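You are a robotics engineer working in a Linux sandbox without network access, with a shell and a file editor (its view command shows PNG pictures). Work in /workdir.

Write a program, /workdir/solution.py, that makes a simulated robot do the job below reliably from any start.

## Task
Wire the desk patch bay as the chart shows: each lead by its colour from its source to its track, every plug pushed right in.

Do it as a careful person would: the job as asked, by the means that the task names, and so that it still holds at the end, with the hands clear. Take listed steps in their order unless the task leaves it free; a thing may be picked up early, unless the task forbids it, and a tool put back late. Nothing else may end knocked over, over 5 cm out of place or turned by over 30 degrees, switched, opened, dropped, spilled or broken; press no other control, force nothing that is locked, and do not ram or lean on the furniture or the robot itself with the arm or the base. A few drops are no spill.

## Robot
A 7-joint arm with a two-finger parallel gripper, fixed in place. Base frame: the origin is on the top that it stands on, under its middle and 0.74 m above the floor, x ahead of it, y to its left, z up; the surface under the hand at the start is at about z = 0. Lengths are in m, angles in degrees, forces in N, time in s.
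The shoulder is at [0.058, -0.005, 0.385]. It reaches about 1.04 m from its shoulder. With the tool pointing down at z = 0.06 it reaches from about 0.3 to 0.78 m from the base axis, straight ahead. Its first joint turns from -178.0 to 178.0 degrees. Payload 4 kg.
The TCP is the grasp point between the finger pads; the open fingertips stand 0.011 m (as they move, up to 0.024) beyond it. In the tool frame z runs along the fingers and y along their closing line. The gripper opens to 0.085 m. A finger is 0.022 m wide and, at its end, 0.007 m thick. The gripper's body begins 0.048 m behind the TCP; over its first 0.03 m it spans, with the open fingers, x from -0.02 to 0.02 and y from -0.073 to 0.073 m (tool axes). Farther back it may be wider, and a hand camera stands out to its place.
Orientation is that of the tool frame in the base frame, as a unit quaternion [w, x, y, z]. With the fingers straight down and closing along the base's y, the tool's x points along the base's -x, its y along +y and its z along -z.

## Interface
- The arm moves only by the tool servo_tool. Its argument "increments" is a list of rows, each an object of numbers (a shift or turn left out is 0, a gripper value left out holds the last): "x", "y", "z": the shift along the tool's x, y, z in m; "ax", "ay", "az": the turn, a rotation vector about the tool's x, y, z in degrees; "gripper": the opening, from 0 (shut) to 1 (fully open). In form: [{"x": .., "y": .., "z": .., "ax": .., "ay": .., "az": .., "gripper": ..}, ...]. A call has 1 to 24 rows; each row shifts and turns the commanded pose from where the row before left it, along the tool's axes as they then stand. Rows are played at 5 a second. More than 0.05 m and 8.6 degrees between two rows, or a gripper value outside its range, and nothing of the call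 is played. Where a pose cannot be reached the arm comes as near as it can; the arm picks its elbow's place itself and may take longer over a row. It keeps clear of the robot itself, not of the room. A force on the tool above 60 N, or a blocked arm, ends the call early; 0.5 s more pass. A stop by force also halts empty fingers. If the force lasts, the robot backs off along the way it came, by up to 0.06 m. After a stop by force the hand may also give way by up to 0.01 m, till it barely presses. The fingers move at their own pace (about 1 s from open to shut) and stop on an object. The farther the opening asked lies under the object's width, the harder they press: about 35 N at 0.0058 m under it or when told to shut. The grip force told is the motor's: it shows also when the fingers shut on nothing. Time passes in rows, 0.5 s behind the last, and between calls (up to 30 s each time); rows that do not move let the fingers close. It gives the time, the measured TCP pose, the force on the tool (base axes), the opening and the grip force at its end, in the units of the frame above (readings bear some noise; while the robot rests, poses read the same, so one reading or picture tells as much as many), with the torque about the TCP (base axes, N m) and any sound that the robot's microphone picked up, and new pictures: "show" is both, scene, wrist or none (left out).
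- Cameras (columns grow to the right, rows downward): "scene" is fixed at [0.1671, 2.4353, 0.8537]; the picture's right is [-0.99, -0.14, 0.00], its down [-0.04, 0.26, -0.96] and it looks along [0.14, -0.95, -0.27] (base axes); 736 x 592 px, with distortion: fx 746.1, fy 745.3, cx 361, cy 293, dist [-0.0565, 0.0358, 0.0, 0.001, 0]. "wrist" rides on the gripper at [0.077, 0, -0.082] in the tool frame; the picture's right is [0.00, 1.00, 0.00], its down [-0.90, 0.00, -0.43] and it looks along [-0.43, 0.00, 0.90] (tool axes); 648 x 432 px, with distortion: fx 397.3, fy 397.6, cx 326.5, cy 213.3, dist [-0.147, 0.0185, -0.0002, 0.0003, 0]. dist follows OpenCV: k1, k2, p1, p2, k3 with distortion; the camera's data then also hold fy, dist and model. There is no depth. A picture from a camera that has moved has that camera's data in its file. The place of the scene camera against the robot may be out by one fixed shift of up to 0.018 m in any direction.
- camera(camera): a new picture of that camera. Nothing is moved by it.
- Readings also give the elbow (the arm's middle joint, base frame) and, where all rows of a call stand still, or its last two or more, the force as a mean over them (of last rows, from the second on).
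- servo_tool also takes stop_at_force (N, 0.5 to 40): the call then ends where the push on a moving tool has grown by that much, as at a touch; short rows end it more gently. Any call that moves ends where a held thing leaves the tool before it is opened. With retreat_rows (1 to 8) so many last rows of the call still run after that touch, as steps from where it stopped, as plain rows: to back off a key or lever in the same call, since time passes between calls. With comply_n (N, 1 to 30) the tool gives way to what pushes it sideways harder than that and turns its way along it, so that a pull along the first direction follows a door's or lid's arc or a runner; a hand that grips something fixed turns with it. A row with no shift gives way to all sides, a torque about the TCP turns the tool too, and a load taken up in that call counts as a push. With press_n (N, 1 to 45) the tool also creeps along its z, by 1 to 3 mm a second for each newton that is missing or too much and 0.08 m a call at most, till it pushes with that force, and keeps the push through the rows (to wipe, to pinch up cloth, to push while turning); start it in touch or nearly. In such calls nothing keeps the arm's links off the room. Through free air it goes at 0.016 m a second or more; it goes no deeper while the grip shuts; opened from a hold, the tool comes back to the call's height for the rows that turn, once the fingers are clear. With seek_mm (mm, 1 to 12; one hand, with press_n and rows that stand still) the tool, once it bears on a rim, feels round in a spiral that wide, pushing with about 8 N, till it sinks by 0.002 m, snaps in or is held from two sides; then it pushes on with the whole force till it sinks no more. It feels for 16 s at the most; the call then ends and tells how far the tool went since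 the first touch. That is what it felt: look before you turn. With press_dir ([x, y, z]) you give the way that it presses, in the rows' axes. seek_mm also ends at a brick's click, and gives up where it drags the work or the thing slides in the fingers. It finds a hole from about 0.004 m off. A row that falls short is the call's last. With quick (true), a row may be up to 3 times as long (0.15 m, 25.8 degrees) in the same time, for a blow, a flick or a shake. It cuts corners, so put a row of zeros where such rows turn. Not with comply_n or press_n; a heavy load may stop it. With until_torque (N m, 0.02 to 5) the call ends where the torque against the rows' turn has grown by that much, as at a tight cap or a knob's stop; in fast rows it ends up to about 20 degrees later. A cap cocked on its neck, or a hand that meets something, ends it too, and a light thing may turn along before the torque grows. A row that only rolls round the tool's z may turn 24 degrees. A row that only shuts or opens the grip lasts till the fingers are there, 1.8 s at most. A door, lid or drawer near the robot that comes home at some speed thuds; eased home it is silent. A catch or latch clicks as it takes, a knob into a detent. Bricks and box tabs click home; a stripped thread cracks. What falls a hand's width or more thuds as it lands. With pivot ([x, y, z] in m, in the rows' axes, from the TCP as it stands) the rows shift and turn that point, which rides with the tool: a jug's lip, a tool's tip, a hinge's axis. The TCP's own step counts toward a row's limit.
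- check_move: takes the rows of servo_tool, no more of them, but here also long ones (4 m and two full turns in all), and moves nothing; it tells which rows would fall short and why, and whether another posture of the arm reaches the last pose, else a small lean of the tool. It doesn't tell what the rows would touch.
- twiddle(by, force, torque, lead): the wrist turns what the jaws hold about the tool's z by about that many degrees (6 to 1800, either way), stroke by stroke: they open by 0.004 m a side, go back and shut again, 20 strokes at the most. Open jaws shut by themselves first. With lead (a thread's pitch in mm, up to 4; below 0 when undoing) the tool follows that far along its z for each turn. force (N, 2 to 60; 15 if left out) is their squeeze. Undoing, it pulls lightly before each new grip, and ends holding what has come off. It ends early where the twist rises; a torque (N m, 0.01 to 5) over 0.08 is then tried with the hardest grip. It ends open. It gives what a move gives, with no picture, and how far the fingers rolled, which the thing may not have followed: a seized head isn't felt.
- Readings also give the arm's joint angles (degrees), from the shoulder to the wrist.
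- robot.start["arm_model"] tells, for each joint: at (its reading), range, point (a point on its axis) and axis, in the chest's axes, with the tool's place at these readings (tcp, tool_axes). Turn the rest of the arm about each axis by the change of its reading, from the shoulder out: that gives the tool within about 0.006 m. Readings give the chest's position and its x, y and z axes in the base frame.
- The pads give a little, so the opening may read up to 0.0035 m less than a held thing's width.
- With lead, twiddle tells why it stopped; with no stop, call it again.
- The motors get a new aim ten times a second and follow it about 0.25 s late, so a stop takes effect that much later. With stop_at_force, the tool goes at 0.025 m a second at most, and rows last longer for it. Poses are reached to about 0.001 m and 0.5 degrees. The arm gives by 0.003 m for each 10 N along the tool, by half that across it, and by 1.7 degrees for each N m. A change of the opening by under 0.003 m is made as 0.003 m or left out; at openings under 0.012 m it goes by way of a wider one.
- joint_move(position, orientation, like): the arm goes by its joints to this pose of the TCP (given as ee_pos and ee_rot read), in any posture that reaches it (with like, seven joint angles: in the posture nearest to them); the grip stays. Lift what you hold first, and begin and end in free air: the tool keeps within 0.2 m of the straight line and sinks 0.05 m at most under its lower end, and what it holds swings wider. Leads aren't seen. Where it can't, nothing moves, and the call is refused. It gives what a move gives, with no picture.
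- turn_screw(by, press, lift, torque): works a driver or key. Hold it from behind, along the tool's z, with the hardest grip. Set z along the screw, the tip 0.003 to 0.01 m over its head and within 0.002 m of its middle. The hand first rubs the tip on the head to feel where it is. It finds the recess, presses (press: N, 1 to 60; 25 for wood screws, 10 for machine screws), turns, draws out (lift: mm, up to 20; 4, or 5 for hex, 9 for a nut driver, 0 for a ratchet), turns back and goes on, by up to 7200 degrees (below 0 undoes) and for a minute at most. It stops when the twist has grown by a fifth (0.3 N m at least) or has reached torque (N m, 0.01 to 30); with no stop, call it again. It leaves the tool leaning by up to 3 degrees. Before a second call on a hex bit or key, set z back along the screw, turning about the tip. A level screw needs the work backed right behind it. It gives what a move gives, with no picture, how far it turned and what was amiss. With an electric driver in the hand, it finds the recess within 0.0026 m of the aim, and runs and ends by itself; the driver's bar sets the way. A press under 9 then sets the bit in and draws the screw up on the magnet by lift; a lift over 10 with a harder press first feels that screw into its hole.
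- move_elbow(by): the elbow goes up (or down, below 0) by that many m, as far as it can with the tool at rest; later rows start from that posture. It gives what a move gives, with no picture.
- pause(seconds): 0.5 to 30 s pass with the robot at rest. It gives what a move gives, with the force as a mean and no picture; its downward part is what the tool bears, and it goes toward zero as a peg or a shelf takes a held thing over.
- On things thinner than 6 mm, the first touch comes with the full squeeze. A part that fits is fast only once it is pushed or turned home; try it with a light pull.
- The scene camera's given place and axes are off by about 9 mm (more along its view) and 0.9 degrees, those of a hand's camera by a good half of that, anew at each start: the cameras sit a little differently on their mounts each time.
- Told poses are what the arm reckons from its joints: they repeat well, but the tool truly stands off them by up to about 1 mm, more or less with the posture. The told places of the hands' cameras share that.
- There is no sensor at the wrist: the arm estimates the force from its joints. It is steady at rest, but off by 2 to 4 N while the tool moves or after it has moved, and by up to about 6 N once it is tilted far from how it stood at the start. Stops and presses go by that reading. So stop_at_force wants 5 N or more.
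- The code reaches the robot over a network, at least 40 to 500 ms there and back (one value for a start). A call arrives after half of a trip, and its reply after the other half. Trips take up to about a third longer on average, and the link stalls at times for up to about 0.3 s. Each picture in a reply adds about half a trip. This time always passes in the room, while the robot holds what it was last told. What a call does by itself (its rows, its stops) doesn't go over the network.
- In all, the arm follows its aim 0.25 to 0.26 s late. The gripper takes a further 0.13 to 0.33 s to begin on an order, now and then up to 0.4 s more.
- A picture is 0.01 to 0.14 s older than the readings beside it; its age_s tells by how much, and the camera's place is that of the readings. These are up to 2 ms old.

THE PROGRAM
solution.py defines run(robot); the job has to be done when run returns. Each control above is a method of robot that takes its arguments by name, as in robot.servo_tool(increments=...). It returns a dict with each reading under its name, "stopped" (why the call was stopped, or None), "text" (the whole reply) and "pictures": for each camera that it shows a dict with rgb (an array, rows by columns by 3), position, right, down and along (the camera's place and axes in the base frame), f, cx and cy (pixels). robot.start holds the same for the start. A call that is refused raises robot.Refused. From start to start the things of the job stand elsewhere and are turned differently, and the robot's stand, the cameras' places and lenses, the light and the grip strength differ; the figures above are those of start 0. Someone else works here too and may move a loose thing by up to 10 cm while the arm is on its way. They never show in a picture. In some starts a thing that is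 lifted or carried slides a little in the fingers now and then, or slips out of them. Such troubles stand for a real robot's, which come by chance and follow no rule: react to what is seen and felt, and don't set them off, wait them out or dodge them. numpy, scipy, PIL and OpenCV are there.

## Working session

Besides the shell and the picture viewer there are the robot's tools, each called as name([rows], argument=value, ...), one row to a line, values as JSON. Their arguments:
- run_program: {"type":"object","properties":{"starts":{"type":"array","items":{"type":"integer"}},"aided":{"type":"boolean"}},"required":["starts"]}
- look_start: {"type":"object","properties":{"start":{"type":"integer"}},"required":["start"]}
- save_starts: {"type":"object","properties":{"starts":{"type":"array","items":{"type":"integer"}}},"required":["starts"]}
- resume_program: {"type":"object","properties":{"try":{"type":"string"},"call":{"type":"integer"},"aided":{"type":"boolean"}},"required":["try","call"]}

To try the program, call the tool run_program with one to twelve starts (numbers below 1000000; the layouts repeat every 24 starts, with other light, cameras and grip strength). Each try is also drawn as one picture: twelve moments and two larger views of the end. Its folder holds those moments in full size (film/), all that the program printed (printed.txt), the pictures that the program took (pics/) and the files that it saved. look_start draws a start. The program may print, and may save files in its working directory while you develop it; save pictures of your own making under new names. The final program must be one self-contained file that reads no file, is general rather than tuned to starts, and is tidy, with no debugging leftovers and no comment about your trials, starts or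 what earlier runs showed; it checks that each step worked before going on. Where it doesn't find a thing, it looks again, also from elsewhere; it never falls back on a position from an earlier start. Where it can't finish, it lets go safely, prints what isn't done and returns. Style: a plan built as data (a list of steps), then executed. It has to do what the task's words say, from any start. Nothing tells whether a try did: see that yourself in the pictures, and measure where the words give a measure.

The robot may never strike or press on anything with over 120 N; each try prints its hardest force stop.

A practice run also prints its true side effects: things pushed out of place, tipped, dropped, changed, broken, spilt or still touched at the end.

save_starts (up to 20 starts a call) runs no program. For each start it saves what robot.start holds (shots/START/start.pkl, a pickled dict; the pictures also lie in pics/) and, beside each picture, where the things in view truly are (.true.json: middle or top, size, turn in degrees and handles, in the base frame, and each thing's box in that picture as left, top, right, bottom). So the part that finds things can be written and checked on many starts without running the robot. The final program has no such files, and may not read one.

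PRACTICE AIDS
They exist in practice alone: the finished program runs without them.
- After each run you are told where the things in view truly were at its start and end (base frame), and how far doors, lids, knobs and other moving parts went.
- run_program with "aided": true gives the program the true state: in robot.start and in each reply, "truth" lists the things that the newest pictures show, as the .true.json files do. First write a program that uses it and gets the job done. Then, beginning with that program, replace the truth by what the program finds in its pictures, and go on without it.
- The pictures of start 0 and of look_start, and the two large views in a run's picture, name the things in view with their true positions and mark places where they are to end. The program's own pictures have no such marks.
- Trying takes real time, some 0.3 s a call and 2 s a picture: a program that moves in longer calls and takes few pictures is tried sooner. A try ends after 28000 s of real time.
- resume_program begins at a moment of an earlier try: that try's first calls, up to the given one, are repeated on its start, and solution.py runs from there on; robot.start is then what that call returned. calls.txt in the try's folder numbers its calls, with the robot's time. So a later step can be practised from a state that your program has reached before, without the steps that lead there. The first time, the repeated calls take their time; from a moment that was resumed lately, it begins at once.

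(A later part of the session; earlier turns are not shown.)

```bash
cd /workdir && cat src/i_job.py
```

```text
# ---------------------------------------------------------------- the job

SHOULDER = TIP + BARREL - SHAFT


class Job:
    def __init__(self, robot):
        self.arm = Arm(robot)
        self.room = Room(self.arm)
        self.views = []
        self.bay = self.sight = self.planner = self.holding = None
        self.wiring, self.last_seen = {}, {}

    # ---- looking

    def look(self):
        self.views = self.views[-39:] + [self.arm.look()]
        return self.views[-1]

    def look_round(self, target, distance, elevations, count):
        """Pictures of target from several sides."""
        views = []
        for _ in range(count):
            views += filter(None, [self.look_at(target, (distance, distance * 1.2), elevations, views)])
        return views

    def map_table(self, but):
        self.planner.map_table([view for view in self.views if view.camera.p[2] > 0.2][-16:], but)

    def survey_the_cables(self):
        views = self.look_round(self.bay.out((0.0, -0.04, 0.03)), 0.38, (45, 60, 80), 4)
        for colour in self.wiring:
            if any(socket in self.room.pegs for socket in self.sockets(colour)):
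                self.room.cords[colour] = self.sight.cable(views, colour)
        self.planner.known.clear()

    def look_at(self, target, distances, elevations, unlike=()):
        """A picture of target from another side than those in unlike, or None."""
        mount = self.arm.lens.mount
        sides = [view.camera.p - target for view in unlike]
        poses = [pose for pose in self.room.viewpoints(target, distances, elevations)
                 if all(between((pose @ mount).p - target, side) > 25 for side in sides)]
        if len(sides) > 1:
            poses.sort(key=lambda pose: abs(between((pose @ mount).p - target, np.cross(*sides[-2:])) - 90) < 18)
        for pose in poses[:12:3]:
            if self.room.travel(pose):
                return self.look()
        return None

    def find_the_bay(self):
        arm, foot = self.arm, flat(self.arm.joints.shoulder)
        arm.open_to(OPEN)
        first = bearing(arm.pose.p - foot) / 2
        for reach, swing in itertools.product((0.33, 0.5, 0.2), (0, 35, -35, 70, -70)):
            way = heading(first + swing)
            if self.room.travel(arm.aimed(foot + way * 0.4 + UP * 0.62, foot + way * reach, way)):
                self.bay = find_bay(self.look())
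                if self.bay:
                    return
        raise Halted("the patch bay was not found")

    def read_the_chart(self):
        self.look_at(self.bay.p, (0.5,), (70, 85), self.views[-1:])
        self.bay = facing_front(calibrate(self.arm.lens, self.views, self.bay)[0], self.views)
        tried = []
        for flip in (0, 0, 0, 180, 180, 180):
            bay = Pose(self.bay.p, turn(UP, flip) @ self.bay.R)
            target, mount = bay.out((0.0, 0.3, 0.12)), self.arm.lens.mount
            poses = [pose for pose in self.room.viewpoints(target, (0.45, 0.55), (50, 65))
                     if between(flat(target - (pose @ mount).p), bay.R[:, 1]) < 50 and pose.p[2] > 0.35
                     and abs(pose.R[:, 1] @ bay.R[:, 0]) > 0.75
                     and all(pose.angle_to(other) > 20 for other in tried)]
            if not any(self.room.travel(pose) for pose in poses[:4]):
                continue
            tried.append(self.arm.pose)
            found = find_chart(self.look(), bay)
            grey = table_grey(self.views, bay)
            self.wiring = found and read_chart(self.views[-1], found[1], grey)
            if self.wiring:
                self.bay = bay
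                self.room.solids.update(chart_solids(found[0]), **bay_solids(bay))
                self.sight = Sight(bay, self.room, grey)
                return
        raise Halted("the chart could not be read")

    def measure_the_bay(self):
        """Takes close pictures with the hand turned and tilted, to fix the sockets and the camera."""
        arm, views = self.arm, []
        poses = self.room.viewpoints(self.bay.p, (0.26,), (50, 65, 85))
        while poses and len(views) < 6:
            apart = [min([pose.angle_to(view.tool) for view in views] + [70]) for pose in poses]
            pose = poses.pop(int(np.argmax(np.array(apart) - 0.15 * np.arange(len(poses)))))
            if self.room.travel(pose):
                views.append(self.look())
        self.bay, count = calibrate(arm.lens, views, self.bay)
        if count < 24:
            raise Halted("too few sockets were seen")
        self.room.solids.update(bay_solids(self.bay))
        self.sight.bay, self.room.front = self.bay, -self.bay.R[:, 1]
        self.planner = Planner(self.room, self.sight)

    def look_over_table(self):
        places = ((-0.33, -0.05), (0.0, -0.2), (0.33, -0.05))
        views = [self.look_at(self.bay.out((x, y, -BAY_HEIGHT)), (0.55,), (55, 70, 85)) for x, y in places]
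        return list(filter(None, views))

    def survey_the_table(self):
        views = self.look_over_table()
        for colour in self.wiring:
            plugs = self.sight.plugs(views, colour, self.is_loose)
            if plugs:
                self.last_seen[colour] = np.mean([plug.middle for plug in plugs], 0)
        self.map_table(COLOURS)
        self.planner.spread_fan()

    def far_to_near(self, row):
        side = np.sign(self.bay.into(self.arm.joints.shoulder)[0])
        return sorted(self.wiring, key=lambda colour: side * self.wiring[colour][row])

    def track_order(self):
        """The leads from the far end on, but each after those that lie where it is to be laid out."""
        planner, order = self.planner, []

        def litter(but):
            self.map_table(but)
            rests = {colour: planner.rest(track, planner.fan[track])
                     for colour in self.wiring for track in self.sockets(colour)[:1]}
            return {colour: planner.strip(rest.at(-0.19), rest.way, 0.26, 0.12) for colour, rest in rests.items()}

        clear, by = litter(COLOURS), {other: litter(set(COLOURS) - {other}) for other in self.wiring}
        for colour in self.far_to_near(TRACK):
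            order += [other for other in by if by[other][colour] > clear[colour] + 0.015] + [colour]
        return list(dict.fromkeys(order))

    def is_loose(self, place):
        """Whether a plug there would be a loose one on the table or the bay."""
        x, y, _ = self.bay.into(place)
        return abs(x) < 0.75 and -0.45 < y < 0.35 and all(
            np.linalg.norm(points[2] - place) > 0.018 for points in self.room.pegs.values())

    def find(self, colour):
        """The loose plugs of a colour that two close pictures agree on; searches if need be."""
        places = [self.last_seen[colour]] if colour in self.last_seen else []
        sweep = [self.bay.out((x, y, -BAY_HEIGHT)) for y in (-0.15, 0.1) for x in (0.0, -0.35, 0.35)]
        while places or sweep:
            if not places:
                view = self.look_at(sweep.pop(0), (0.5,), (55, 70, 85))
                places = [plug.middle for plug in self.sight.plugs([view], colour, self.is_loose)] if view else []
                continue
            place, views = places.pop(0), []
            for _ in range(4):
                views += filter(None, [self.look_at(place, (0.3, 0.36), (45, 60, 75, 88), views)])
                plugs = self.sight.plugs(views, colour, self.is_loose) if views else []
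                sure = [plug for plug in plugs if sum(self.sight.shows(view, colour, plug) for view in views) > 1]
                if plugs:
                    place = self.last_seen[colour] = np.mean([plug.middle for plug in sure or plugs], 0)
                if sure:
                    return sure, views
                if len(views) > 1 and not plugs:
                    break
        raise Halted(f"no loose {colour} plug was found")

    # ---- handling

    def take(self, colour, grip, views, then=()):
        """Closes in on a grip by eye and pinches there; None if the arm can't get there."""
        arm = self.arm
        if not self.room.travel(grip.before, [grip.pose, *then]):
            return None
        self.planner.shunned.append(grip.pose)
        grip = self.checked(colour, grip, views)
        arm.move([grip.pose + grip.side * 0.016], step=0.015)
        grip = self.checked(colour, grip, self.views[-1:])
        free = arm.force
        arm.move([grip.pose + grip.side * 0.012, grip.pose], step=0.006)
        arm.move([grip.pose])
        if arm.force[2] - free[2] > 12:
            raise Halted("the fingers came down on something")
        arm.open_to(0.0)
        if not -0.0015 < arm.gap - 2 * grip.radius < 0.002:
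            raise Halted(f"the fingers shut to {arm.gap * 1000:.1f} mm")
        self.planner.shunned.pop()
        grip.held = grip.plug.moved(arm.pose.inverse())
        self.holding = colour, grip
        return grip

    def checked(self, colour, grip, views):
        """The grip as a new picture from close by corrects it."""
        view = self.look()
        if grip.radius == CABLE_RADIUS:
            across = grip.plug.middle + np.outer(np.arange(-0.009, 0.0091, 0.001), grip.pose.R[:, 1])
            if self.sight.read(view, colour, across)[:, 0].max() > 0.4:
                return grip
        else:
            for others in (views, []):
                plug = self.sight.settle([*others, view, view], colour, grip.plug)
                if self.sight.shows(view, colour, plug):
                    return grip.fitted(plug)
        raise Halted(f"the {colour} lead is not where it was")

    def measure_held(self, doubt):
        """Looks how the plug lies between the pads."""
        colour, grip = self.holding
        view = self.look()
        if self.arm.gap < PLUG_RADIUS:
            raise Halted(f"the {colour} plug has slipped out")
        grip.held = in_hand(view, grip.held, doubt)
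        return grip.held

    def let_go(self):
        """Opens the fingers and draws the hand back and up."""
        arm, self.holding = self.arm, None
        arm.open_to(RELEASE)
        arm.shift(-0.03 * arm.pose.R[:, 2], 0.015)
        arm.shift(UP * 0.06 - 0.04 * arm.pose.R[:, 2], 0.025)
        arm.open_to(OPEN)

    def pick_up(self, colour, views, choices):
        """Lifts a lead by the first of the (grip, path) choices that the arm can do."""
        routed = [(grip, self.room.onward(grip, path)) for grip, path in choices]
        for grip, then in [choice for choice in routed if choice[1]] + [(g, [g.lifted]) for g, _ in routed[:2]]:
            if self.take(colour, grip, views, then):
                self.arm.move([self.holding[1].lifted], step=0.02)
                return True
        return False

    def fetch(self, colour, plugs, views, track):
        """Takes a lead any way it can, and lays it where a plug can be gripped for its socket."""
        self.look_over_table()
        self.map_table([colour])
        grips = self.planner.any_grips(plugs, self.sight.pieces(views, colour, plugs), views)
        for grip in grips[:2] + grips[2:20:5]:
            lanes = self.planner.lanes(grip, track)
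            if self.pick_up(colour, views, [(grip, lane) for lane in lanes[:4]]):
                return self.lay_down(colour, grip, lanes)
        raise Halted(f"the {colour} lead can't be reached")

    def lay_down(self, colour, grip, lanes):
        for start, end in lanes[:8]:
            if self.room.travel(start, [end], DANGLE):
                self.arm.servo([{}] * 5)
                self.arm.move([end], step=0.015)
                self.last_seen[colour] = flat(end.out(grip.held.middle) + (start.p - end.p) * (
                    0.2 if grip.radius == PLUG_RADIUS else 0.5))
                return self.let_go()
        raise Halted(f"there is no way to a free place for the {colour} lead")

    def lay_back(self, colour, paths):
        """Lays the held plug of a lead that is in its track down at its rest."""
        for path in paths[:6]:
            if self.arm.can_follow(path):
                self.arm.move(path, step=0.02, angle=6)
                self.last_seen[colour] = flat(path[-1].p)
                return self.let_go()
        raise Halted(f"there is no way back to the {colour} plug's rest")

    def put_down(self):
        """Frees the hand after a step that did not work; a held lead is laid down first."""
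        arm = self.arm
        if self.holding and self.arm.servo([{}])["finger_gap"] > CABLE_RADIUS:
            colour, grip = self.holding
            track = self.sockets(colour)[0]
            try:
                if track in self.room.pegs:
                    return self.lay_back(colour, self.planner.returns(arm.pose, grip, track))
                self.map_table([colour])
                return self.lay_down(colour, grip, self.planner.lanes(grip, track))
            except Halted:
                arm.shift(UP * min(0.07 - arm.pose.p[2], 0.0), 0.02, stop_at_force=8)
        self.let_go()

    def first_end(self, colour):
        """Puts one of a lead's plugs into its track, and lays the other one down in front."""
        track, planner = self.sockets(colour)[0], self.planner
        for _ in range(3):
            self.look_at(self.bay.out((0.0, -0.2, -BAY_HEIGHT)), (0.55,), (65, 85))
            plugs, views = self.find(colour)
            self.map_table([colour, *self.room.cords])
            rests = planner.rests(track)
            plans = [(grip.cost + plan[0] + abs(grip.angle - 40) / 30, grip, plan[3])
                     for plug in plugs for grip in planner.plug_grips(plug, views)[:8]
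                     for plan in planner.to_first(grip.held, track, rests, planner.entries_at(track, grip.angle))[:1]]
            plans.sort(key=lambda plan: plan[0])
            if not self.pick_up(colour, views, [plan[1:] for plan in plans[:4]]):
                self.fetch(colour, plugs, views, track)
                continue
            held = self.measure_held(2.0)
            for _, facing, rest, path in planner.to_first(held, track, rests, planner.entries(track, held)):
                if self.room.travel(path[0], [*path[1:], path[-1] + UP * -0.04], DANGLE):
                    self.arm.servo([{}] * 8)
                    self.last_seen[colour] = rest.middle
                    self.arm.move(path[1:], step=0.015, angle=6)
                    self.insert(track, facing)
                    return self.survey_the_cables()
            raise Halted(f"there is no way to track {track[1] + 1}")
        raise Halted(f"the {colour} plugs can't be gripped")

    def second_end(self, colour):
        """Takes a lead's other plug over to its source."""
        track, source = self.sockets(colour)
        for _ in range(2):
            (plug, *_), views = self.find(colour)
            for cost, grip, facing, path in self.planner.to_second(plug, views, track, source):
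                if cost < 20 and self.take(colour, grip, views, [*path, path[-1] + UP * -0.04]):
                    self.arm.move(path[:1], step=0.015)
                    change = upright(grip.held, facing, UP).inverse() @ upright(self.measure_held(2.0), facing, UP)
                    self.arm.move([pose @ change for pose in path[1:]], step=0.02, angle=6)
                    self.insert(source, facing)
                    return self.survey_the_cables()
            self.straighten(colour, plug, views, track)
        raise Halted(f"the second {colour} plug can't be gripped")

    def straighten(self, colour, plug, views, track):
        """Takes a lead's second plug any way it can, and lays it at its rest."""
        for grip in self.planner.any_grips([plug], [], views)[:12:2]:
            paths = [path for path in self.planner.returns(grip.pose, grip, track)[:4]
                     if self.arm.joints.postures([grip.before, grip.pose, *path])]
            if paths and self.take(colour, grip, views, paths[0]):
                return self.lay_back(colour, paths)
        raise Halted(f"the second {colour} plug can't be reached")

    def sockets(self, colour):
        return tuple(zip((TRACK, SOURCE), self.wiring[colour]))

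    def press(self, force, **options):
        """Pushes straight down with a force."""
        down = (-UP @ self.arm.pose.R).tolist()
        self.arm.servo([{}] * 10, press_n=force, press_dir=down, **options)

    def push(self, forces, free):
        """Pushes down harder and harder, giving way sideways in between, and eases off."""
        for force in forces:
            self.arm.shift(flat(self.arm.force - free) / 3000)
            self.press(force + free[2])
        self.ease_off(free)

    def ease_off(self, free):
        for _ in range(5):
            load = self.arm.force - free
            if load[2] < 4:
                return
            self.arm.shift(load / 2500)

    def aim(self, socket, facing):
        """Brings the held plug's tip over a socket, by pictures of both; returns the socket's mouth."""
        arm = self.arm
        for _ in range(3):
            mouth, held, view = self.bay.out(SOCKETS[socket]), self.measure_held(0.7), self.views[-1]
            pixel = ring_centre(view, self.bay, SOCKETS[socket], 0.003)
            if pixel is not None:
                ray = unit(view.rays(pixel))
                mouth = view.camera.p + ray * ((mouth - view.camera.p) @ ray)
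            hover = upright(held, facing, mouth + UP * HOVER)
            settled = np.linalg.norm(hover.p - arm.pose.p) < 0.003 and hover.angle_to(arm.pose) < 3
            arm.move([hover], step=0.006, angle=4)
            if settled:
                break
        return mouth

    def insert(self, socket, facing):
        arm, (colour, grip) = self.arm, self.holding
        for _ in range(3):
            mouth = self.aim(socket, facing)
            entry = upright(grip.held, facing, mouth + UP * 0.003)
            arm.move([entry], step=0.006)
            arm.move([entry])
            free = arm.force
            arm.shift(UP * -0.012, 0.003, stop_at_force=6)
            if arm.pose.p[2] > entry.p[2] - 0.009:
                self.press(10, seek_mm=5)
            if arm.pose.p[2] < entry.p[2] - 0.009:
                break
            self.ease_off(free)
            arm.move([entry + UP * HOVER], step=0.006)
        else:
            raise Halted(f"the {colour} plug did not find its socket")
        self.push((14, 23), free)
        self.room.pegs[socket] = mouth + np.outer([0.0, 0.009, 0.018, 0.03, 0.043], UP)
        self.planner.known.clear()
        self.holding = None
        self.push_home(mouth, upright(grip.held, facing, mouth).R)

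    def push_home(self, mouth, R):
        """Looks at a standing plug and, while it is not home, pushes it down by its shoulder."""
        arm, corner = self.arm, np.array([PAD_HALF, 0.0, PAD_END])
        arm.open_to(RELEASE)
        for forces in ((18, 30), (25, 42), (30, 44), None):
            proud = stands_proud(self.look(), mouth)
            if proud < 0.001:
                return self.let_go()
            if forces is None:
                raise Halted("the plug did not go home")
            above = Pose(mouth + UP * (SHOULDER + proud + 0.003) - R @ corner, R)
            arm.move([arm.pose + UP * 0.005, above], step=0.01)
            arm.move([above])
            arm.open_to(0.0)
            self.push(forces, arm.force)
            arm.open_to(RELEASE)


def run(robot):
    job = Job(robot)
    for step in (job.find_the_bay, job.read_the_chart, job.measure_the_bay, job.survey_the_table):
        step()
    plan = ([(job.first_end, colour) for colour in job.track_order()]
            + [(job.second_end, colour) for colour in job.far_to_near(SOURCE)])
    for step, colour in plan:
        track, source = job.sockets(colour)
        for _ in range(3):
            if (track in job.room.pegs) == (step == job.first_end) or source in job.room.pegs:
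                break
            try:
                step(colour)
            except Halted:
                job.put_down()
```

```bash
cd /workdir && cat src/c_bay.py src/d_chart.py src/e_sight.py
```

```text
# ---------------------------------------------------------------- the patch bay

BAY_HEIGHT = 0.045
PITCH = 0.048
ROW_GAP = 0.064
RING = 0.0097
TRACK, SOURCE = 0, 1
SOCKETS = np.array([[((column - 2.5) * PITCH, (row - 0.5) * ROW_GAP, 0.0) for column in range(6)]
                    for row in (TRACK, SOURCE)])


def level_frame(origin, degrees):
    return Pose(origin, axes(UP, heading(degrees)))


def find_rings(view):
    """Places where a bright ring on a dark ground lies at the bay's height."""
    below = view.on_level(view.lens.centre, BAY_HEIGHT)
    ticks = np.arange(-0.5, 0.5, 0.0015)
    grid = level_grid(level_frame(below, 0.0), ticks, ticks)
    shade = np.log(sample(view.grey, view.pixels(grid)) + 10)

    def around(radius):
        return np.array([ndimage.shift(shade, offset[:2] * radius / 0.0015, order=1, mode="nearest")
                         for offset in heading(np.arange(0.0, 360.0, 30.0))])

    score = np.sort(around(0.0065), 0)[1] - np.sort(around(0.0125), 0)[-4]
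    score = cv2.GaussianBlur(score, (0, 0), 0.8)
    return grid[(score > 0.3) & (score == ndimage.maximum_filter(score, 11))]


def find_bay(view):
    """The bay's frame if the picture shows its sockets (it may be turned end for end), or None."""
    rings = find_rings(view)
    model = SOCKETS.reshape(-1, 3)
    best, most = None, 7
    for a, b in itertools.combinations(rings, 2):
        columns = round(np.linalg.norm(b - a) / PITCH)
        if not 2 <= columns <= 5 or abs(np.linalg.norm(b - a) / columns / PITCH - 1) > 0.06:
            continue
        R = axes(UP, b - a)
        for first in SOCKETS[:, :6 - columns].reshape(-1, 3):
            frame = Pose((a + b) / 2 - R @ (first + [columns * PITCH / 2, 0, 0]), R)
            misses = np.linalg.norm(frame.out(model)[:, None] - rings, axis=2).min(1)
            hit = (misses < 0.009).reshape(2, 6)
            score = hit.sum() - misses[hit.ravel()].mean() * 50
            if hit[:, 0].any() and hit[:, 5].any() and score > most:
                best, most = frame, score
    return best


def ring_centre(view, frame, place, search):
    """The pixel of the middle of the ring near a place in the bay's frame, or None."""
    ticks = np.arange(-search - 0.013, search + 0.0131, 0.0005)
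    spot = Pose(frame.out(place), frame.R)
    pixels = view.pixels(level_grid(spot, ticks, ticks))
    patch = np.log(sample(view.grey, pixels) + 10)
    radii = np.hypot(*np.mgrid[-24:25, -24:25]) * 0.0005
    template = ((radii < RING) & (radii > 0.002)).astype(np.float32)
    match = cv2.matchTemplate(patch, template, cv2.TM_CCOEFF_NORMED)
    _, quality, _, (i, j) = cv2.minMaxLoc(match)
    if not quality > 0.55:
        return None
    centre = np.array([ticks[i + 24], ticks[j + 24], 0.0])
    spokes = heading(np.arange(0.0, 360.0, 10.0))
    reach = np.arange(0.0058, 0.0136, 0.0002)
    for _ in range(2):
        pixels = view.pixels(spot.out(centre + spokes[:, None] * reach[:, None]))
        profile = sample(view.grey, pixels)
        inner, outer = profile[:, :6].mean(1), profile[:, -6:].mean(1)
        share = (profile - outer[:, None]) / np.maximum(inner - outer, 1)[:, None]
        radius = reach[0] + 0.0002 * np.clip(share, 0, 1).sum(1)
        good = (inner > 1.4 * outer + 3) & view.lens.holds(pixels).all(1)
        terms = np.column_stack([spokes[:, :2], np.ones(len(spokes))])
        for limit in (0.001, 0.0005, 0.0004):
            if good.sum() < 24:
                return None
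            fit = np.linalg.lstsq(terms[good], radius[good], rcond=None)[0]
            good &= np.abs(terms @ fit - radius) < limit
        centre[:2] += fit[:2]
    return view.pixels(spot.out(centre)) if abs(fit[2] - RING) < 0.001 else None


def calibrate(lens, views, frame):
    """Fits the bay's frame and the camera's seat to the rings; returns the frame and the count."""
    count = 0
    for search in (0.016, 0.004):
        seen = [(view.told, place, ring_centre(view, frame, place, search))
                for view in views for place in SOCKETS.reshape(-1, 3)]
        seen = [s for s in seen if s[2] is not None]
        if len(seen) < 6:
            break
        (eyes, turns), places = stacked([s[0] for s in seen]), np.array([s[1] for s in seen])
        pixels = np.array([s[2] for s in seen])

        def parts(v):
            return level_frame(v[:3], v[3]), Pose(v[4:7], Rotation.from_rotvec(v[7:]).as_matrix())

        def misfit(v):
            bay, error = parts(v)
            told = np.einsum("ni,nij->nj", bay.out(places) - eyes, turns)
            return np.concatenate([(lens.pixels(error.into(told)) - pixels).ravel(), v[4:7] / 0.02,
                                   v[7:] / 0.03, [(v[2] - BAY_HEIGHT) / 0.002]])

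        guess = np.concatenate([frame.p, [bearing(frame.R[:, 0])], np.zeros(6)])
        fit = least_squares(misfit, least_squares(misfit, guess, x_scale="jac").x, loss="soft_l1",
                            f_scale=0.7, x_scale="jac")
        frame, lens.error = parts(fit.x)
        count = int(np.sum(np.linalg.norm(fit.fun[:-7].reshape(-1, 2), axis=1) < 2))
    return frame, count


def facing_front(frame, views):
    """The frame with the tracks in front. Their label repeats itself from socket to socket."""
    step, repeat = 0.0005, {}
    for side in (-1, 1):
        grid = level_grid(frame, np.arange(-0.14, 0.14, step), side * np.arange(0.047, 0.056, step))
        scores = []
        for view in views:
            pixels = view.pixels(grid)
            if view.lens.holds(pixels).all():
                strip = np.log(sample(view.grey, pixels) + 10)
                strip -= cv2.blur(strip, (31, 1))
                scores.append(max(np.corrcoef(strip[:, :-n].ravel(), strip[:, n:].ravel())[0, 1]
                                  for n in range(int(0.045 / step), int(0.051 / step))))
        repeat[side] = np.mean(scores) if scores else 0.0
    return frame if repeat[-1] >= repeat[1] else Pose(frame.p, turn(UP, 180) @ frame.R)



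def bay_solids(frame):
    """The bay itself, the wall behind it, and the back of the desk, where other things stand."""
    return {"bay": Box((-0.153, -0.069, -BAY_HEIGHT), (0.153, 0.069, 0.0), frame),
            "wall": Box((-2.0, 0.42, -1.0), (2.0, 1.0, 2.0), frame),
            "back": Box((-2.0, 0.28, -1.0), (2.0, 1.0, 0.06), frame)}

# ---------------------------------------------------------------- the chart

HUES = {"red": 2.0, "orange": 24.0, "yellow": 48.0, "green": 126.0, "blue": 223.0}
COLOURS = [*HUES, "white"]
CHART_LEAN = Pose(UP * 0.17, turn((1, 0, 0), 60))
DISCS = CHART_LEAN.out(SOCKETS * [0.062 / PITCH, 0.073 / ROW_GAP, 0.0])


def opened(image, width):
    """The image without the bright things that are narrower than width."""
    shape = cv2.MORPH_ELLIPSE if width < 20 else cv2.MORPH_RECT
    return cv2.morphologyEx(image, cv2.MORPH_OPEN, cv2.getStructuringElement(shape, (width, width)))


def find_chart(view, bay):
    """The chart's level frame behind the bay and the pixels of its twelve discs, or None."""
    value = cv2.GaussianBlur(view.rgb.max(2), (0, 0), 0.8)
    spots = (opened(value, 9) > 1.4 * opened(value, 31) + 5).astype(np.uint8)
    _, _, stats, centres = cv2.connectedComponentsWithStats(spots)
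    centres = centres[stats[:, cv2.CC_STAT_AREA] < 900]
    if len(centres) < 12:
        return None
    tree = cKDTree(centres)
    feet = flat(level_grid(bay, np.arange(-0.25, 0.25, 0.006), np.arange(0.15, 0.5, 0.006)))
    feet, best, least = feet.reshape(-1, 3), None, np.inf
    for yaw in bearing(bay.R[:, 0]) + np.arange(-36.0, 37.0, 3.0):
        pixels = view.pixels(feet[:, None, None] + DISCS @ turn(UP, yaw).T)
        misses = np.minimum(tree.query(pixels, distance_upper_bound=14)[0], 14).mean((1, 2))
        if misses.min() < least:
            best, least = [*feet[misses.argmin()], yaw], misses.min()

    def misfit(v):
        pixels = view.pixels(level_frame(v[:3], v[3]).out(DISCS))
        return (pixels - centres[tree.query(pixels)[1]]).ravel()

    fit = least_squares(misfit, best, loss="soft_l1", x_scale="jac")
    if np.abs(fit.fun).max() > 5:
        return None
    frame = level_frame(flat(fit.x[:3]), fit.x[3])
    return frame, centres[tree.query(view.pixels(level_frame(fit.x[:3], fit.x[3]).out(DISCS)))[1]]


def read_chart(view, discs, grey):
    """For each colour its columns (track, source), or None if a disc's colour is unclear."""
    rgb = sample(cv2.blur(view.rgb, (3, 3)), discs) / grey
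    hue, strength, _ = np.moveaxis(cv2.cvtColor(rgb.astype(np.float32), cv2.COLOR_RGB2HSV), -1, 0)
    costs = np.stack([np.abs(wrap(hue - h)) / 20 + (strength < 0.3) for h in HUES.values()]
                     + [strength / 0.3], 1)
    columns = [linear_sum_assignment(cost)[1] for cost in costs]
    if max(cost[range(6), column].max() for cost, column in zip(costs, columns)) > 1:
        return None
    return dict(zip(COLOURS, np.transpose(columns).tolist()))


def chart_solids(frame):
    return {"chart": Box((-0.21, -0.19, -0.02), (0.21, 0.12, 0.003), frame @ CHART_LEAN),
            "easel": Box((-0.16, -0.125, 0.0), (0.16, 0.1, 0.03), frame)}

# ---------------------------------------------------------------- plugs and cables in pictures

# Distances along a plug, from the middle of its barrel toward its tip.
TIP, BARREL, BOOT = 0.0485, 0.0145, -0.0245
PLUG_RADIUS, SHAFT_RADIUS, CABLE_RADIUS = 0.0065, 0.0032, 0.0025
SHAFT = 0.03
# Points round the barrel of a plug that is home, from its socket's mouth.
STANDING = np.array([heading(degrees) * PLUG_RADIUS + UP * z
                     for degrees in range(0, 360, 45) for z in (0.0, TIP + BARREL - SHAFT)])


class Plug:
    """The middle of a plug's barrel, and the way that its tip points."""

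    def __init__(self, middle, way, score=1.0):
        self.middle, self.way, self.score = np.asarray(middle, float), unit(way), score

    def at(self, along):
        return self.middle + np.multiply.outer(along, self.way)

    def moved(self, pose):
        return Plug(pose.out(self.middle), pose.R @ self.way, self.score)


def ramp(x, low, high):
    return np.clip((x - low) / (high - low), 0.0, 1.0)


def table_grey(views, bay):
    """The table's colour round the bay: the measure for white and for brightness."""
    grid = level_grid(bay, np.arange(-0.4, 0.4, 0.01), np.arange(-0.2, 0.15, 0.01), -BAY_HEIGHT)
    rgb = np.concatenate([sample(view.rgb, view.pixels(grid))[view.lens.holds(view.pixels(grid))]
                          for view in views])
    value = rgb.max(1)
    return np.median(rgb[value > 0.6 * np.percentile(value, 75)], 0).astype(np.float32)


class Sight:
    """Finds plugs and cables by their colour in any number of views."""

    # Spots of a plug's outline, as (along, across).
    INSIDE = list(itertools.product((-0.012, -0.006, 0.0, 0.006, 0.0125), (-0.005, 0.0, 0.005)))
    BESIDE = list(itertools.product((-0.01, 0.0, 0.01), (-0.0083, 0.0083)))
    AHEAD = [(0.0175, -0.003), (0.0175, 0.003), (0.027, -0.005), (0.027, 0.005)]
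    ON_BOOT = [(-0.018, -0.0015), (-0.018, 0.0015), (-0.021, 0.0)]
    ON_CABLE = list(itertools.product((-0.029, -0.036), (-0.0025, 0.0, 0.0025)))
    SPOTS = np.array(INSIDE + BESIDE + AHEAD + ON_BOOT + ON_CABLE)
    PARTS = np.cumsum([len(INSIDE), len(BESIDE), len(AHEAD), len(ON_BOOT)])

    def __init__(self, bay, room, grey):
        self.bay, self.solids, self.pegs, self.grey = bay, room.solids, room.pegs, grey
        self.random = np.random.default_rng(0)
        rise = np.linspace(-1, 1, 160)
        self.ways = heading(np.arange(160) * 137.5) * np.sqrt(1 - rise ** 2)[:, None] + np.outer(rise, UP)

    def shadow(self, view, things):
        """A mask of the pixels that these convex sets of points cover."""
        mask = np.zeros(view.grey.shape, np.uint8)
        for points in things:
            pixels = view.pixels(points)
            pixels = pixels[pixels[:, 0] > -1e3]
            if len(pixels) > 2:
                cv2.fillConvexPoly(mask, cv2.convexHull(np.int32(pixels)), 1)
        return cv2.dilate(mask, np.ones((5, 5), np.uint8))

    def layers(self, view, colour):
        """By pixel, as bytes: how well it has the colour, how dark it is, whether it tells anything."""
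        if colour not in view.layers:
            rgb = cv2.GaussianBlur(view.rgb, (0, 0), 0.6) / self.grey
            hue, strength, value = cv2.split(cv2.cvtColor(rgb, cv2.COLOR_RGB2HSV))
            plain = np.float32((strength < 0.2) & (value > 0.5) & (value < 1.45))
            lighter = (value * (cv2.blur(plain, (71, 71)) + 0.02)
                       / (cv2.blur(plain * value, (71, 71)) + 0.02))
            hidden = [self.solids["chart"].edges(0.03)]
            if colour in HUES:
                tint = (ramp(np.abs(wrap(hue - HUES[colour])), *((14, 8) if HUES[colour] < 90 else (40, 25)))
                        * ramp(strength, *((0.25, 0.65) if HUES[colour] < 90 else (0.18, 0.5))) * ramp(value, 0.04, 0.1))
            elif colour == "white":
                tint = ramp(lighter, 1.1, 1.45) * ramp(strength, 0.35, 0.25)
                hidden += [Box((-0.15, y, 0), (0.15, y + 0.016, 0), self.bay).edges(0.03)
                           for y in (-0.062, 0.046)]
                hidden += list(self.bay.out(SOCKETS.reshape(-1, 1, 3) + RING * heading(np.arange(0.0, 360.0, 45.0))))
            else:
                tint = (ramp(lighter, 1.35, 1.25) * ramp(strength, 0.25, 0.18)
                        * ramp(value, 0.25, 0.4))
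            hidden += [view.tool.out(box.edges(0.012)) for box in hand_boxes(view.gap)[:8]]
            hidden += [peg[0] + STANDING for peg in self.pegs.values()]
            valid = 255 - 255 * self.shadow(view, hidden)
            layers = np.dstack([tint, ramp(lighter, 0.75, 0.45), np.ones_like(tint)])
            view.layers[colour] = np.uint8(layers * valid[..., None])
        return view.layers[colour]

    def read(self, view, colour, points):
        """The layers at points; what the bay hides tells nothing."""
        values = sample(self.layers(view, colour), view.pixels(points)) / np.float32(255)
        return values * ~self.solids["bay"].hides(view.camera.p, points)[..., None]

    def scores(self, views, colour, middles, ways):
        """How well plugs at these places and ways match the views, from 0 to about 1."""
        total, weight = 0.0, 0.15
        for view in views:
            across = np.cross(ways, unit(middles - view.camera.p))
            side_on = ramp(np.linalg.norm(across, axis=1), 0.3, 0.75)
            points = (middles[:, None] + self.SPOTS[:, :1] * ways[:, None]
                      + self.SPOTS[:, 1:] * unit(across)[:, None])
            values = sample(self.layers(view, colour), view.pixels(points)) / np.float32(255)
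            inside, beside, ahead, boot, cable = np.split(values, self.PARTS, 1)
            seen = inside[..., 2].mean(1) * ~self.solids["bay"].hides(view.camera.p, middles)
            barrel = inside[..., 0].sum(1) / np.maximum(inside[..., 2].sum(1), 1.0)
            ends = (boot[..., 1].mean(1) + cable[..., 0].reshape(-1, 2, 3).max(2).mean(1)
                    + 1 - ahead[..., 0].mean(1) - boot[..., 0].mean(1)) / 3
            match = (barrel * (1 - 0.8 * beside[..., 0].mean(1))
                     * (side_on * (0.2 + 0.8 * ends) + (1 - side_on) * 0.6))
            total, weight = total + seen * match, weight + seen
        return total / weight

    def ground(self, points):
        return BAY_HEIGHT * (self.solids["bay"].distance(flat(points) + UP * 0.01) < 0)

    def refine(self, views, colour, plug, lying=False):
        """The best match near a plug, free in space or touching the table."""
        middle, way = plug.middle, plug.way
        for spread in 0.003 * 0.7 ** np.arange(7):
            middles = middle + self.random.normal(0, spread, (250, 3))
            ways = unit(way + self.random.normal(0, spread * 60, (250, 3)))
            if lying:
                ways[:, 2] = np.clip(ways[:, 2], -0.16, 0.0)
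                middles[:, 2] = PLUG_RADIUS - ways[:, 2] * (TIP - SHAFT)
            scores = self.scores(views, colour, middles, unit(ways))
            best = np.argsort(-scores)[:20]
            middle, way = middles[best].mean(0), unit(ways[best].mean(0))
        return Plug(middle, way, scores[best].mean())

    def settle(self, views, colour, plug):
        """A refined plug, taken to lie on the table unless the views say otherwise."""
        free = self.refine(views, colour, plug)
        if free.middle[2] > 0.03 or abs(free.way[2]) > 0.7:
            return free
        lying = self.refine(views, colour, free, lying=True)
        return lying if lying.score > free.score - 0.04 else free

    def shows(self, view, colour, plug):
        return self.scores([view], colour, plug.middle[None], plug.way[None])[0] > 0.33

    def seeds(self, views, colour):
        """Places in space where the colour is as thick as a barrel."""
        heights = np.arange(PLUG_RADIUS, 0.2, 0.004)
        ball = np.concatenate([np.eye(3), -np.eye(3)]) * 0.004
        seeds = []
        for view in views:
            depth = cv2.distanceTransform(np.uint8(self.layers(view, colour)[..., 0] > 127), cv2.DIST_L2, 5)
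            depth = cv2.GaussianBlur(depth, (0, 0), 1.5)
            peaks = np.argwhere((depth > 1.2) & (depth == ndimage.maximum_filter(depth, 9)))
            for row, column in peaks:
                places = view.on_level([column, row], heights[:, None])
                radius = depth[row, column] * view.camera.into(places)[:, 2] / view.lens.focal[0]
                places = places[(radius > 0.0033) & (radius < 0.009)]
                if len(places):
                    values = sum(self.read(other, colour, places[:, None] + ball).mean(1) for other in views)
                    fill = values[:, 0] / (values[:, 2] + 0.15) - places[:, 2] / 2
                    seeds.append((fill.max(), places[fill.argmax()]))
        kept = []
        for fill, place in sorted(seeds, key=lambda seed: -seed[0]):
            if fill > 0.35 and all(np.linalg.norm(place - other) > 0.007 for other in kept):
                kept.append(place)
        return kept[:40]

    def plugs(self, views, colour, wanted=lambda place: True):
        """The plugs of a colour, the best match first."""
        guesses = []
        for seed in filter(wanted, self.seeds(views, colour)):
            ways = np.repeat(self.ways, 5, 0)
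            middles = seed + ways * np.tile(np.linspace(-0.008, 0.008, 5), len(self.ways))[:, None]
            scores = self.scores(views, colour, middles, ways)
            for along in (TIP, BOOT):
                ends = middles + ways * along
                scores -= 20 * np.maximum(self.ground(ends) - 0.004 - ends[:, 2], 0)
            guesses.append(Plug(middles[scores.argmax()], ways[scores.argmax()], scores.max()))
        found = []
        for guess in sorted(guesses, key=lambda plug: -plug.score)[:8]:
            if all(np.linalg.norm(guess.middle - plug.middle) > 0.012 for plug in found):
                found.append(self.settle(views, colour, guess))
        found = [plug for plug in found if plug.score > 0.42 and wanted(plug.middle)]
        return sorted(found, key=lambda plug: -plug.score)[:2]

    def bare(self, views, points, but=()):
        """Whether the bare table, or one of the leads `but`, shows at points in the latest view."""
        bare = np.zeros(points.shape[:-1], bool)
        for view in views:
            values = self.read(view, "table", points)
            free = values[..., 0] > 0.5
            for colour in but:
                free |= ndimage.maximum_filter(self.read(view, colour, points)[..., 0], 5) > 0.4
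            bare = np.where(values[..., 2] > 0.99, free, bare)
        return bare

    def cable(self, views, colour):
        """Points of a lead above and round the bay, where most of the views agree."""
        found = [np.zeros((0, 3))]
        for view in views:
            rows, columns = np.nonzero(self.layers(view, colour)[::2, ::2, 0] > 180)
            if len(rows):
                rays = unit(view.rays(2.0 * np.column_stack([columns, rows])))
                points = (view.camera.p + rays * np.arange(0.1, 0.6, 0.003)[:, None, None]).reshape(-1, 3)
                inside = Box((-0.33, -0.25, -BAY_HEIGHT), (0.33, 0.22, 0.22), self.bay).distance(points) < 0
                found.append(points[inside & (self.solids["bay"].distance(points) > 0)])
        points = np.concatenate(found)
        if len(points):
            values = np.array([self.read(view, colour, points) for view in views])
            agree = np.sum(values[..., 0] > 0.4, 0)
            points = points[(agree >= 3) & (agree >= np.sum(values[..., 2] > 0.5, 0) - 1)]
        _, first, counts = np.unique(np.floor(points / 0.008), axis=0, return_index=True, return_counts=True)
        return points[first[counts > 2]]

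    def pieces(self, views, colour, plugs):
        """Pieces of a cable that lie on the table, as plugs; the score is best at its middle."""
        ticks = np.arange(-0.27, 0.27, 0.0015)
        grid = level_grid(level_frame(flat(plugs[0].middle), 0.0), ticks, ticks, CABLE_RADIUS)
        values = np.array([self.read(view, colour, grid) for view in views])
        seen = values[..., 2] > 0.99
        mask = np.all((values[..., 0] > 0.4) | ~seen, 0) & seen.any(0)
        for plug in plugs:
            mask &= Box((-0.012, -0.012, BOOT), (0.012, 0.012, TIP + 0.01),
                        Pose(plug.middle, axes(plug.way, UP + 0.01))).distance(grid) > 0
        parts = ndimage.label(ndimage.maximum_filter(mask, 7))[0]
        tails = np.min([np.linalg.norm(grid - plug.at(BOOT - 0.012), axis=2) for plug in plugs], 0) < 0.015
        points = grid[mask & np.isin(parts, parts[tails])]
        if not len(points):
            return []
        tree, pieces = cKDTree(points), []
        for point in points:
            near = points[tree.query_ball_point(point, 0.013)]
            reach = min(np.linalg.norm(point - plug.at(BOOT)) for plug in plugs)
            if len(near) < 25 or reach < 0.025 or any(np.linalg.norm(point - q.middle) < 0.012 for q in pieces):
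                continue
            _, spread, ways = np.linalg.svd(near - near.mean(0), full_matrices=False)
            if spread[1] < 0.33 * spread[0] and 0.4 < len(near) / 58 < 1.5:
                pieces.append(Plug(near.mean(0), ways[0], min(reach / 0.12, 1.0)))
        return pieces


def edge_match(view, middles, ways):
    """By plug: how sharply the picture changes at the edges of its barrel, and of its shaft.

    The plugs stand upright in the picture. An edge that runs on beside the tip is not the tip's.
    """
    if "slopes" not in view.layers:
        image = cv2.GaussianBlur(np.log(view.rgb + 12), (0, 0), 0.8)
        slopes = [np.linalg.norm(np.gradient(image, axis=k), axis=2) for k in (0, 1)]
        view.layers["slopes"] = [np.float32(slope / (slope + 0.14)) for slope in slopes]
    level, steep = view.layers["slopes"]
    across = unit(np.cross(ways, middles - view.camera.p))
    frames = np.stack([ways, across, np.cross(ways, across)], 1)

    def sharp(slope, along, radius, degrees=(-90.0, 90.0)):
        spots = [(a, radius * np.sin(d), radius * np.cos(d))
                 for a, d in itertools.product(np.atleast_1d(along), np.radians(degrees))]
        return sample(slope, view.pixels(middles[:, None] + np.array(spots) @ frames)).mean(1)

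    arc = np.linspace(-1, 1, 7)
    barrel = (sharp(level, BOOT, 0.0028, 35 * arc)
              + 3 * sharp(level, (-BARREL, BARREL, TIP - SHAFT), PLUG_RADIUS, 60 * arc)
              + sharp(steep, np.linspace(0.009, 0.018, 7), PLUG_RADIUS))
    tip = (sharp(level, TIP - 0.001, 0.0027, 35 * arc) - 0.7 * sharp(level, TIP - 0.0005, 0.0048)
           + (sharp(steep, TIP - 0.0012, 0.0027) + sharp(steep, TIP - 0.0025, 0.0031)) / 2)
    return barrel, sharp(steep, np.linspace(0.022, 0.044, 7), SHAFT_RADIUS) + tip / 2


def in_hand(view, held, doubt):
    """The plug between the pads, in the tool's frame; doubt tells how far it may be from held."""
    frame = np.array([held.way, np.cross(held.way, [0.0, 1.0, 0.0]), [0.0, 1.0, 0.0]])
    usual = np.array([0.003, 0.002, 0.001, 0.07, 0.03]) * doubt

    def plugs(v):
        return held.middle + v[:, :3] @ frame, unit(held.way + v[:, 3:] @ frame[1:])

    def scores(v):
        middles, ways = plugs(v)
        match = sum(edge_match(view, view.tool.out(middles), ways @ view.tool.R.T))
        return match - np.log1p((v / usual) ** 2).sum(1) / 20

    best = np.array(list(itertools.product(np.arange(-0.02, 0.02, 0.0004), np.arange(-0.008, 0.0081, 0.002),
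                                           [0.0], np.arange(-0.4, 0.41, 0.04), [0.0])))
    random = np.random.default_rng(0)
    for spread in 0.75 ** np.arange(10):
        best = best[np.argsort(-scores(best))[:40]]
        steps = random.normal(0, spread, (600, 5)) * [0.0003, 0.001, 0.0003, 0.02, 0.01]
        best = np.concatenate([best, np.repeat(best, 15, 0) + steps])
    best = best[[scores(best).argmax()]]
    return Plug(*(part[0] for part in plugs(best)), scores(best)[0])


def stands_proud(view, mouth):
    """How far the plug between the fingers stands out of its socket, by a picture from the side."""
    shifts = level_grid(Pose(mouth, axes(np.cross(UP, view.tool.R[:, 1]), UP)),
                        np.arange(-0.003, SHAFT, 0.0002), np.arange(-0.002, 0.0021, 0.0005)).reshape(-1, 3)
    match = edge_match(view, shifts + UP * (TIP - SHAFT), np.tile(-UP, (len(shifts), 1)))[0]
    return shifts[match.argmax(), 2] - mouth[2]
```

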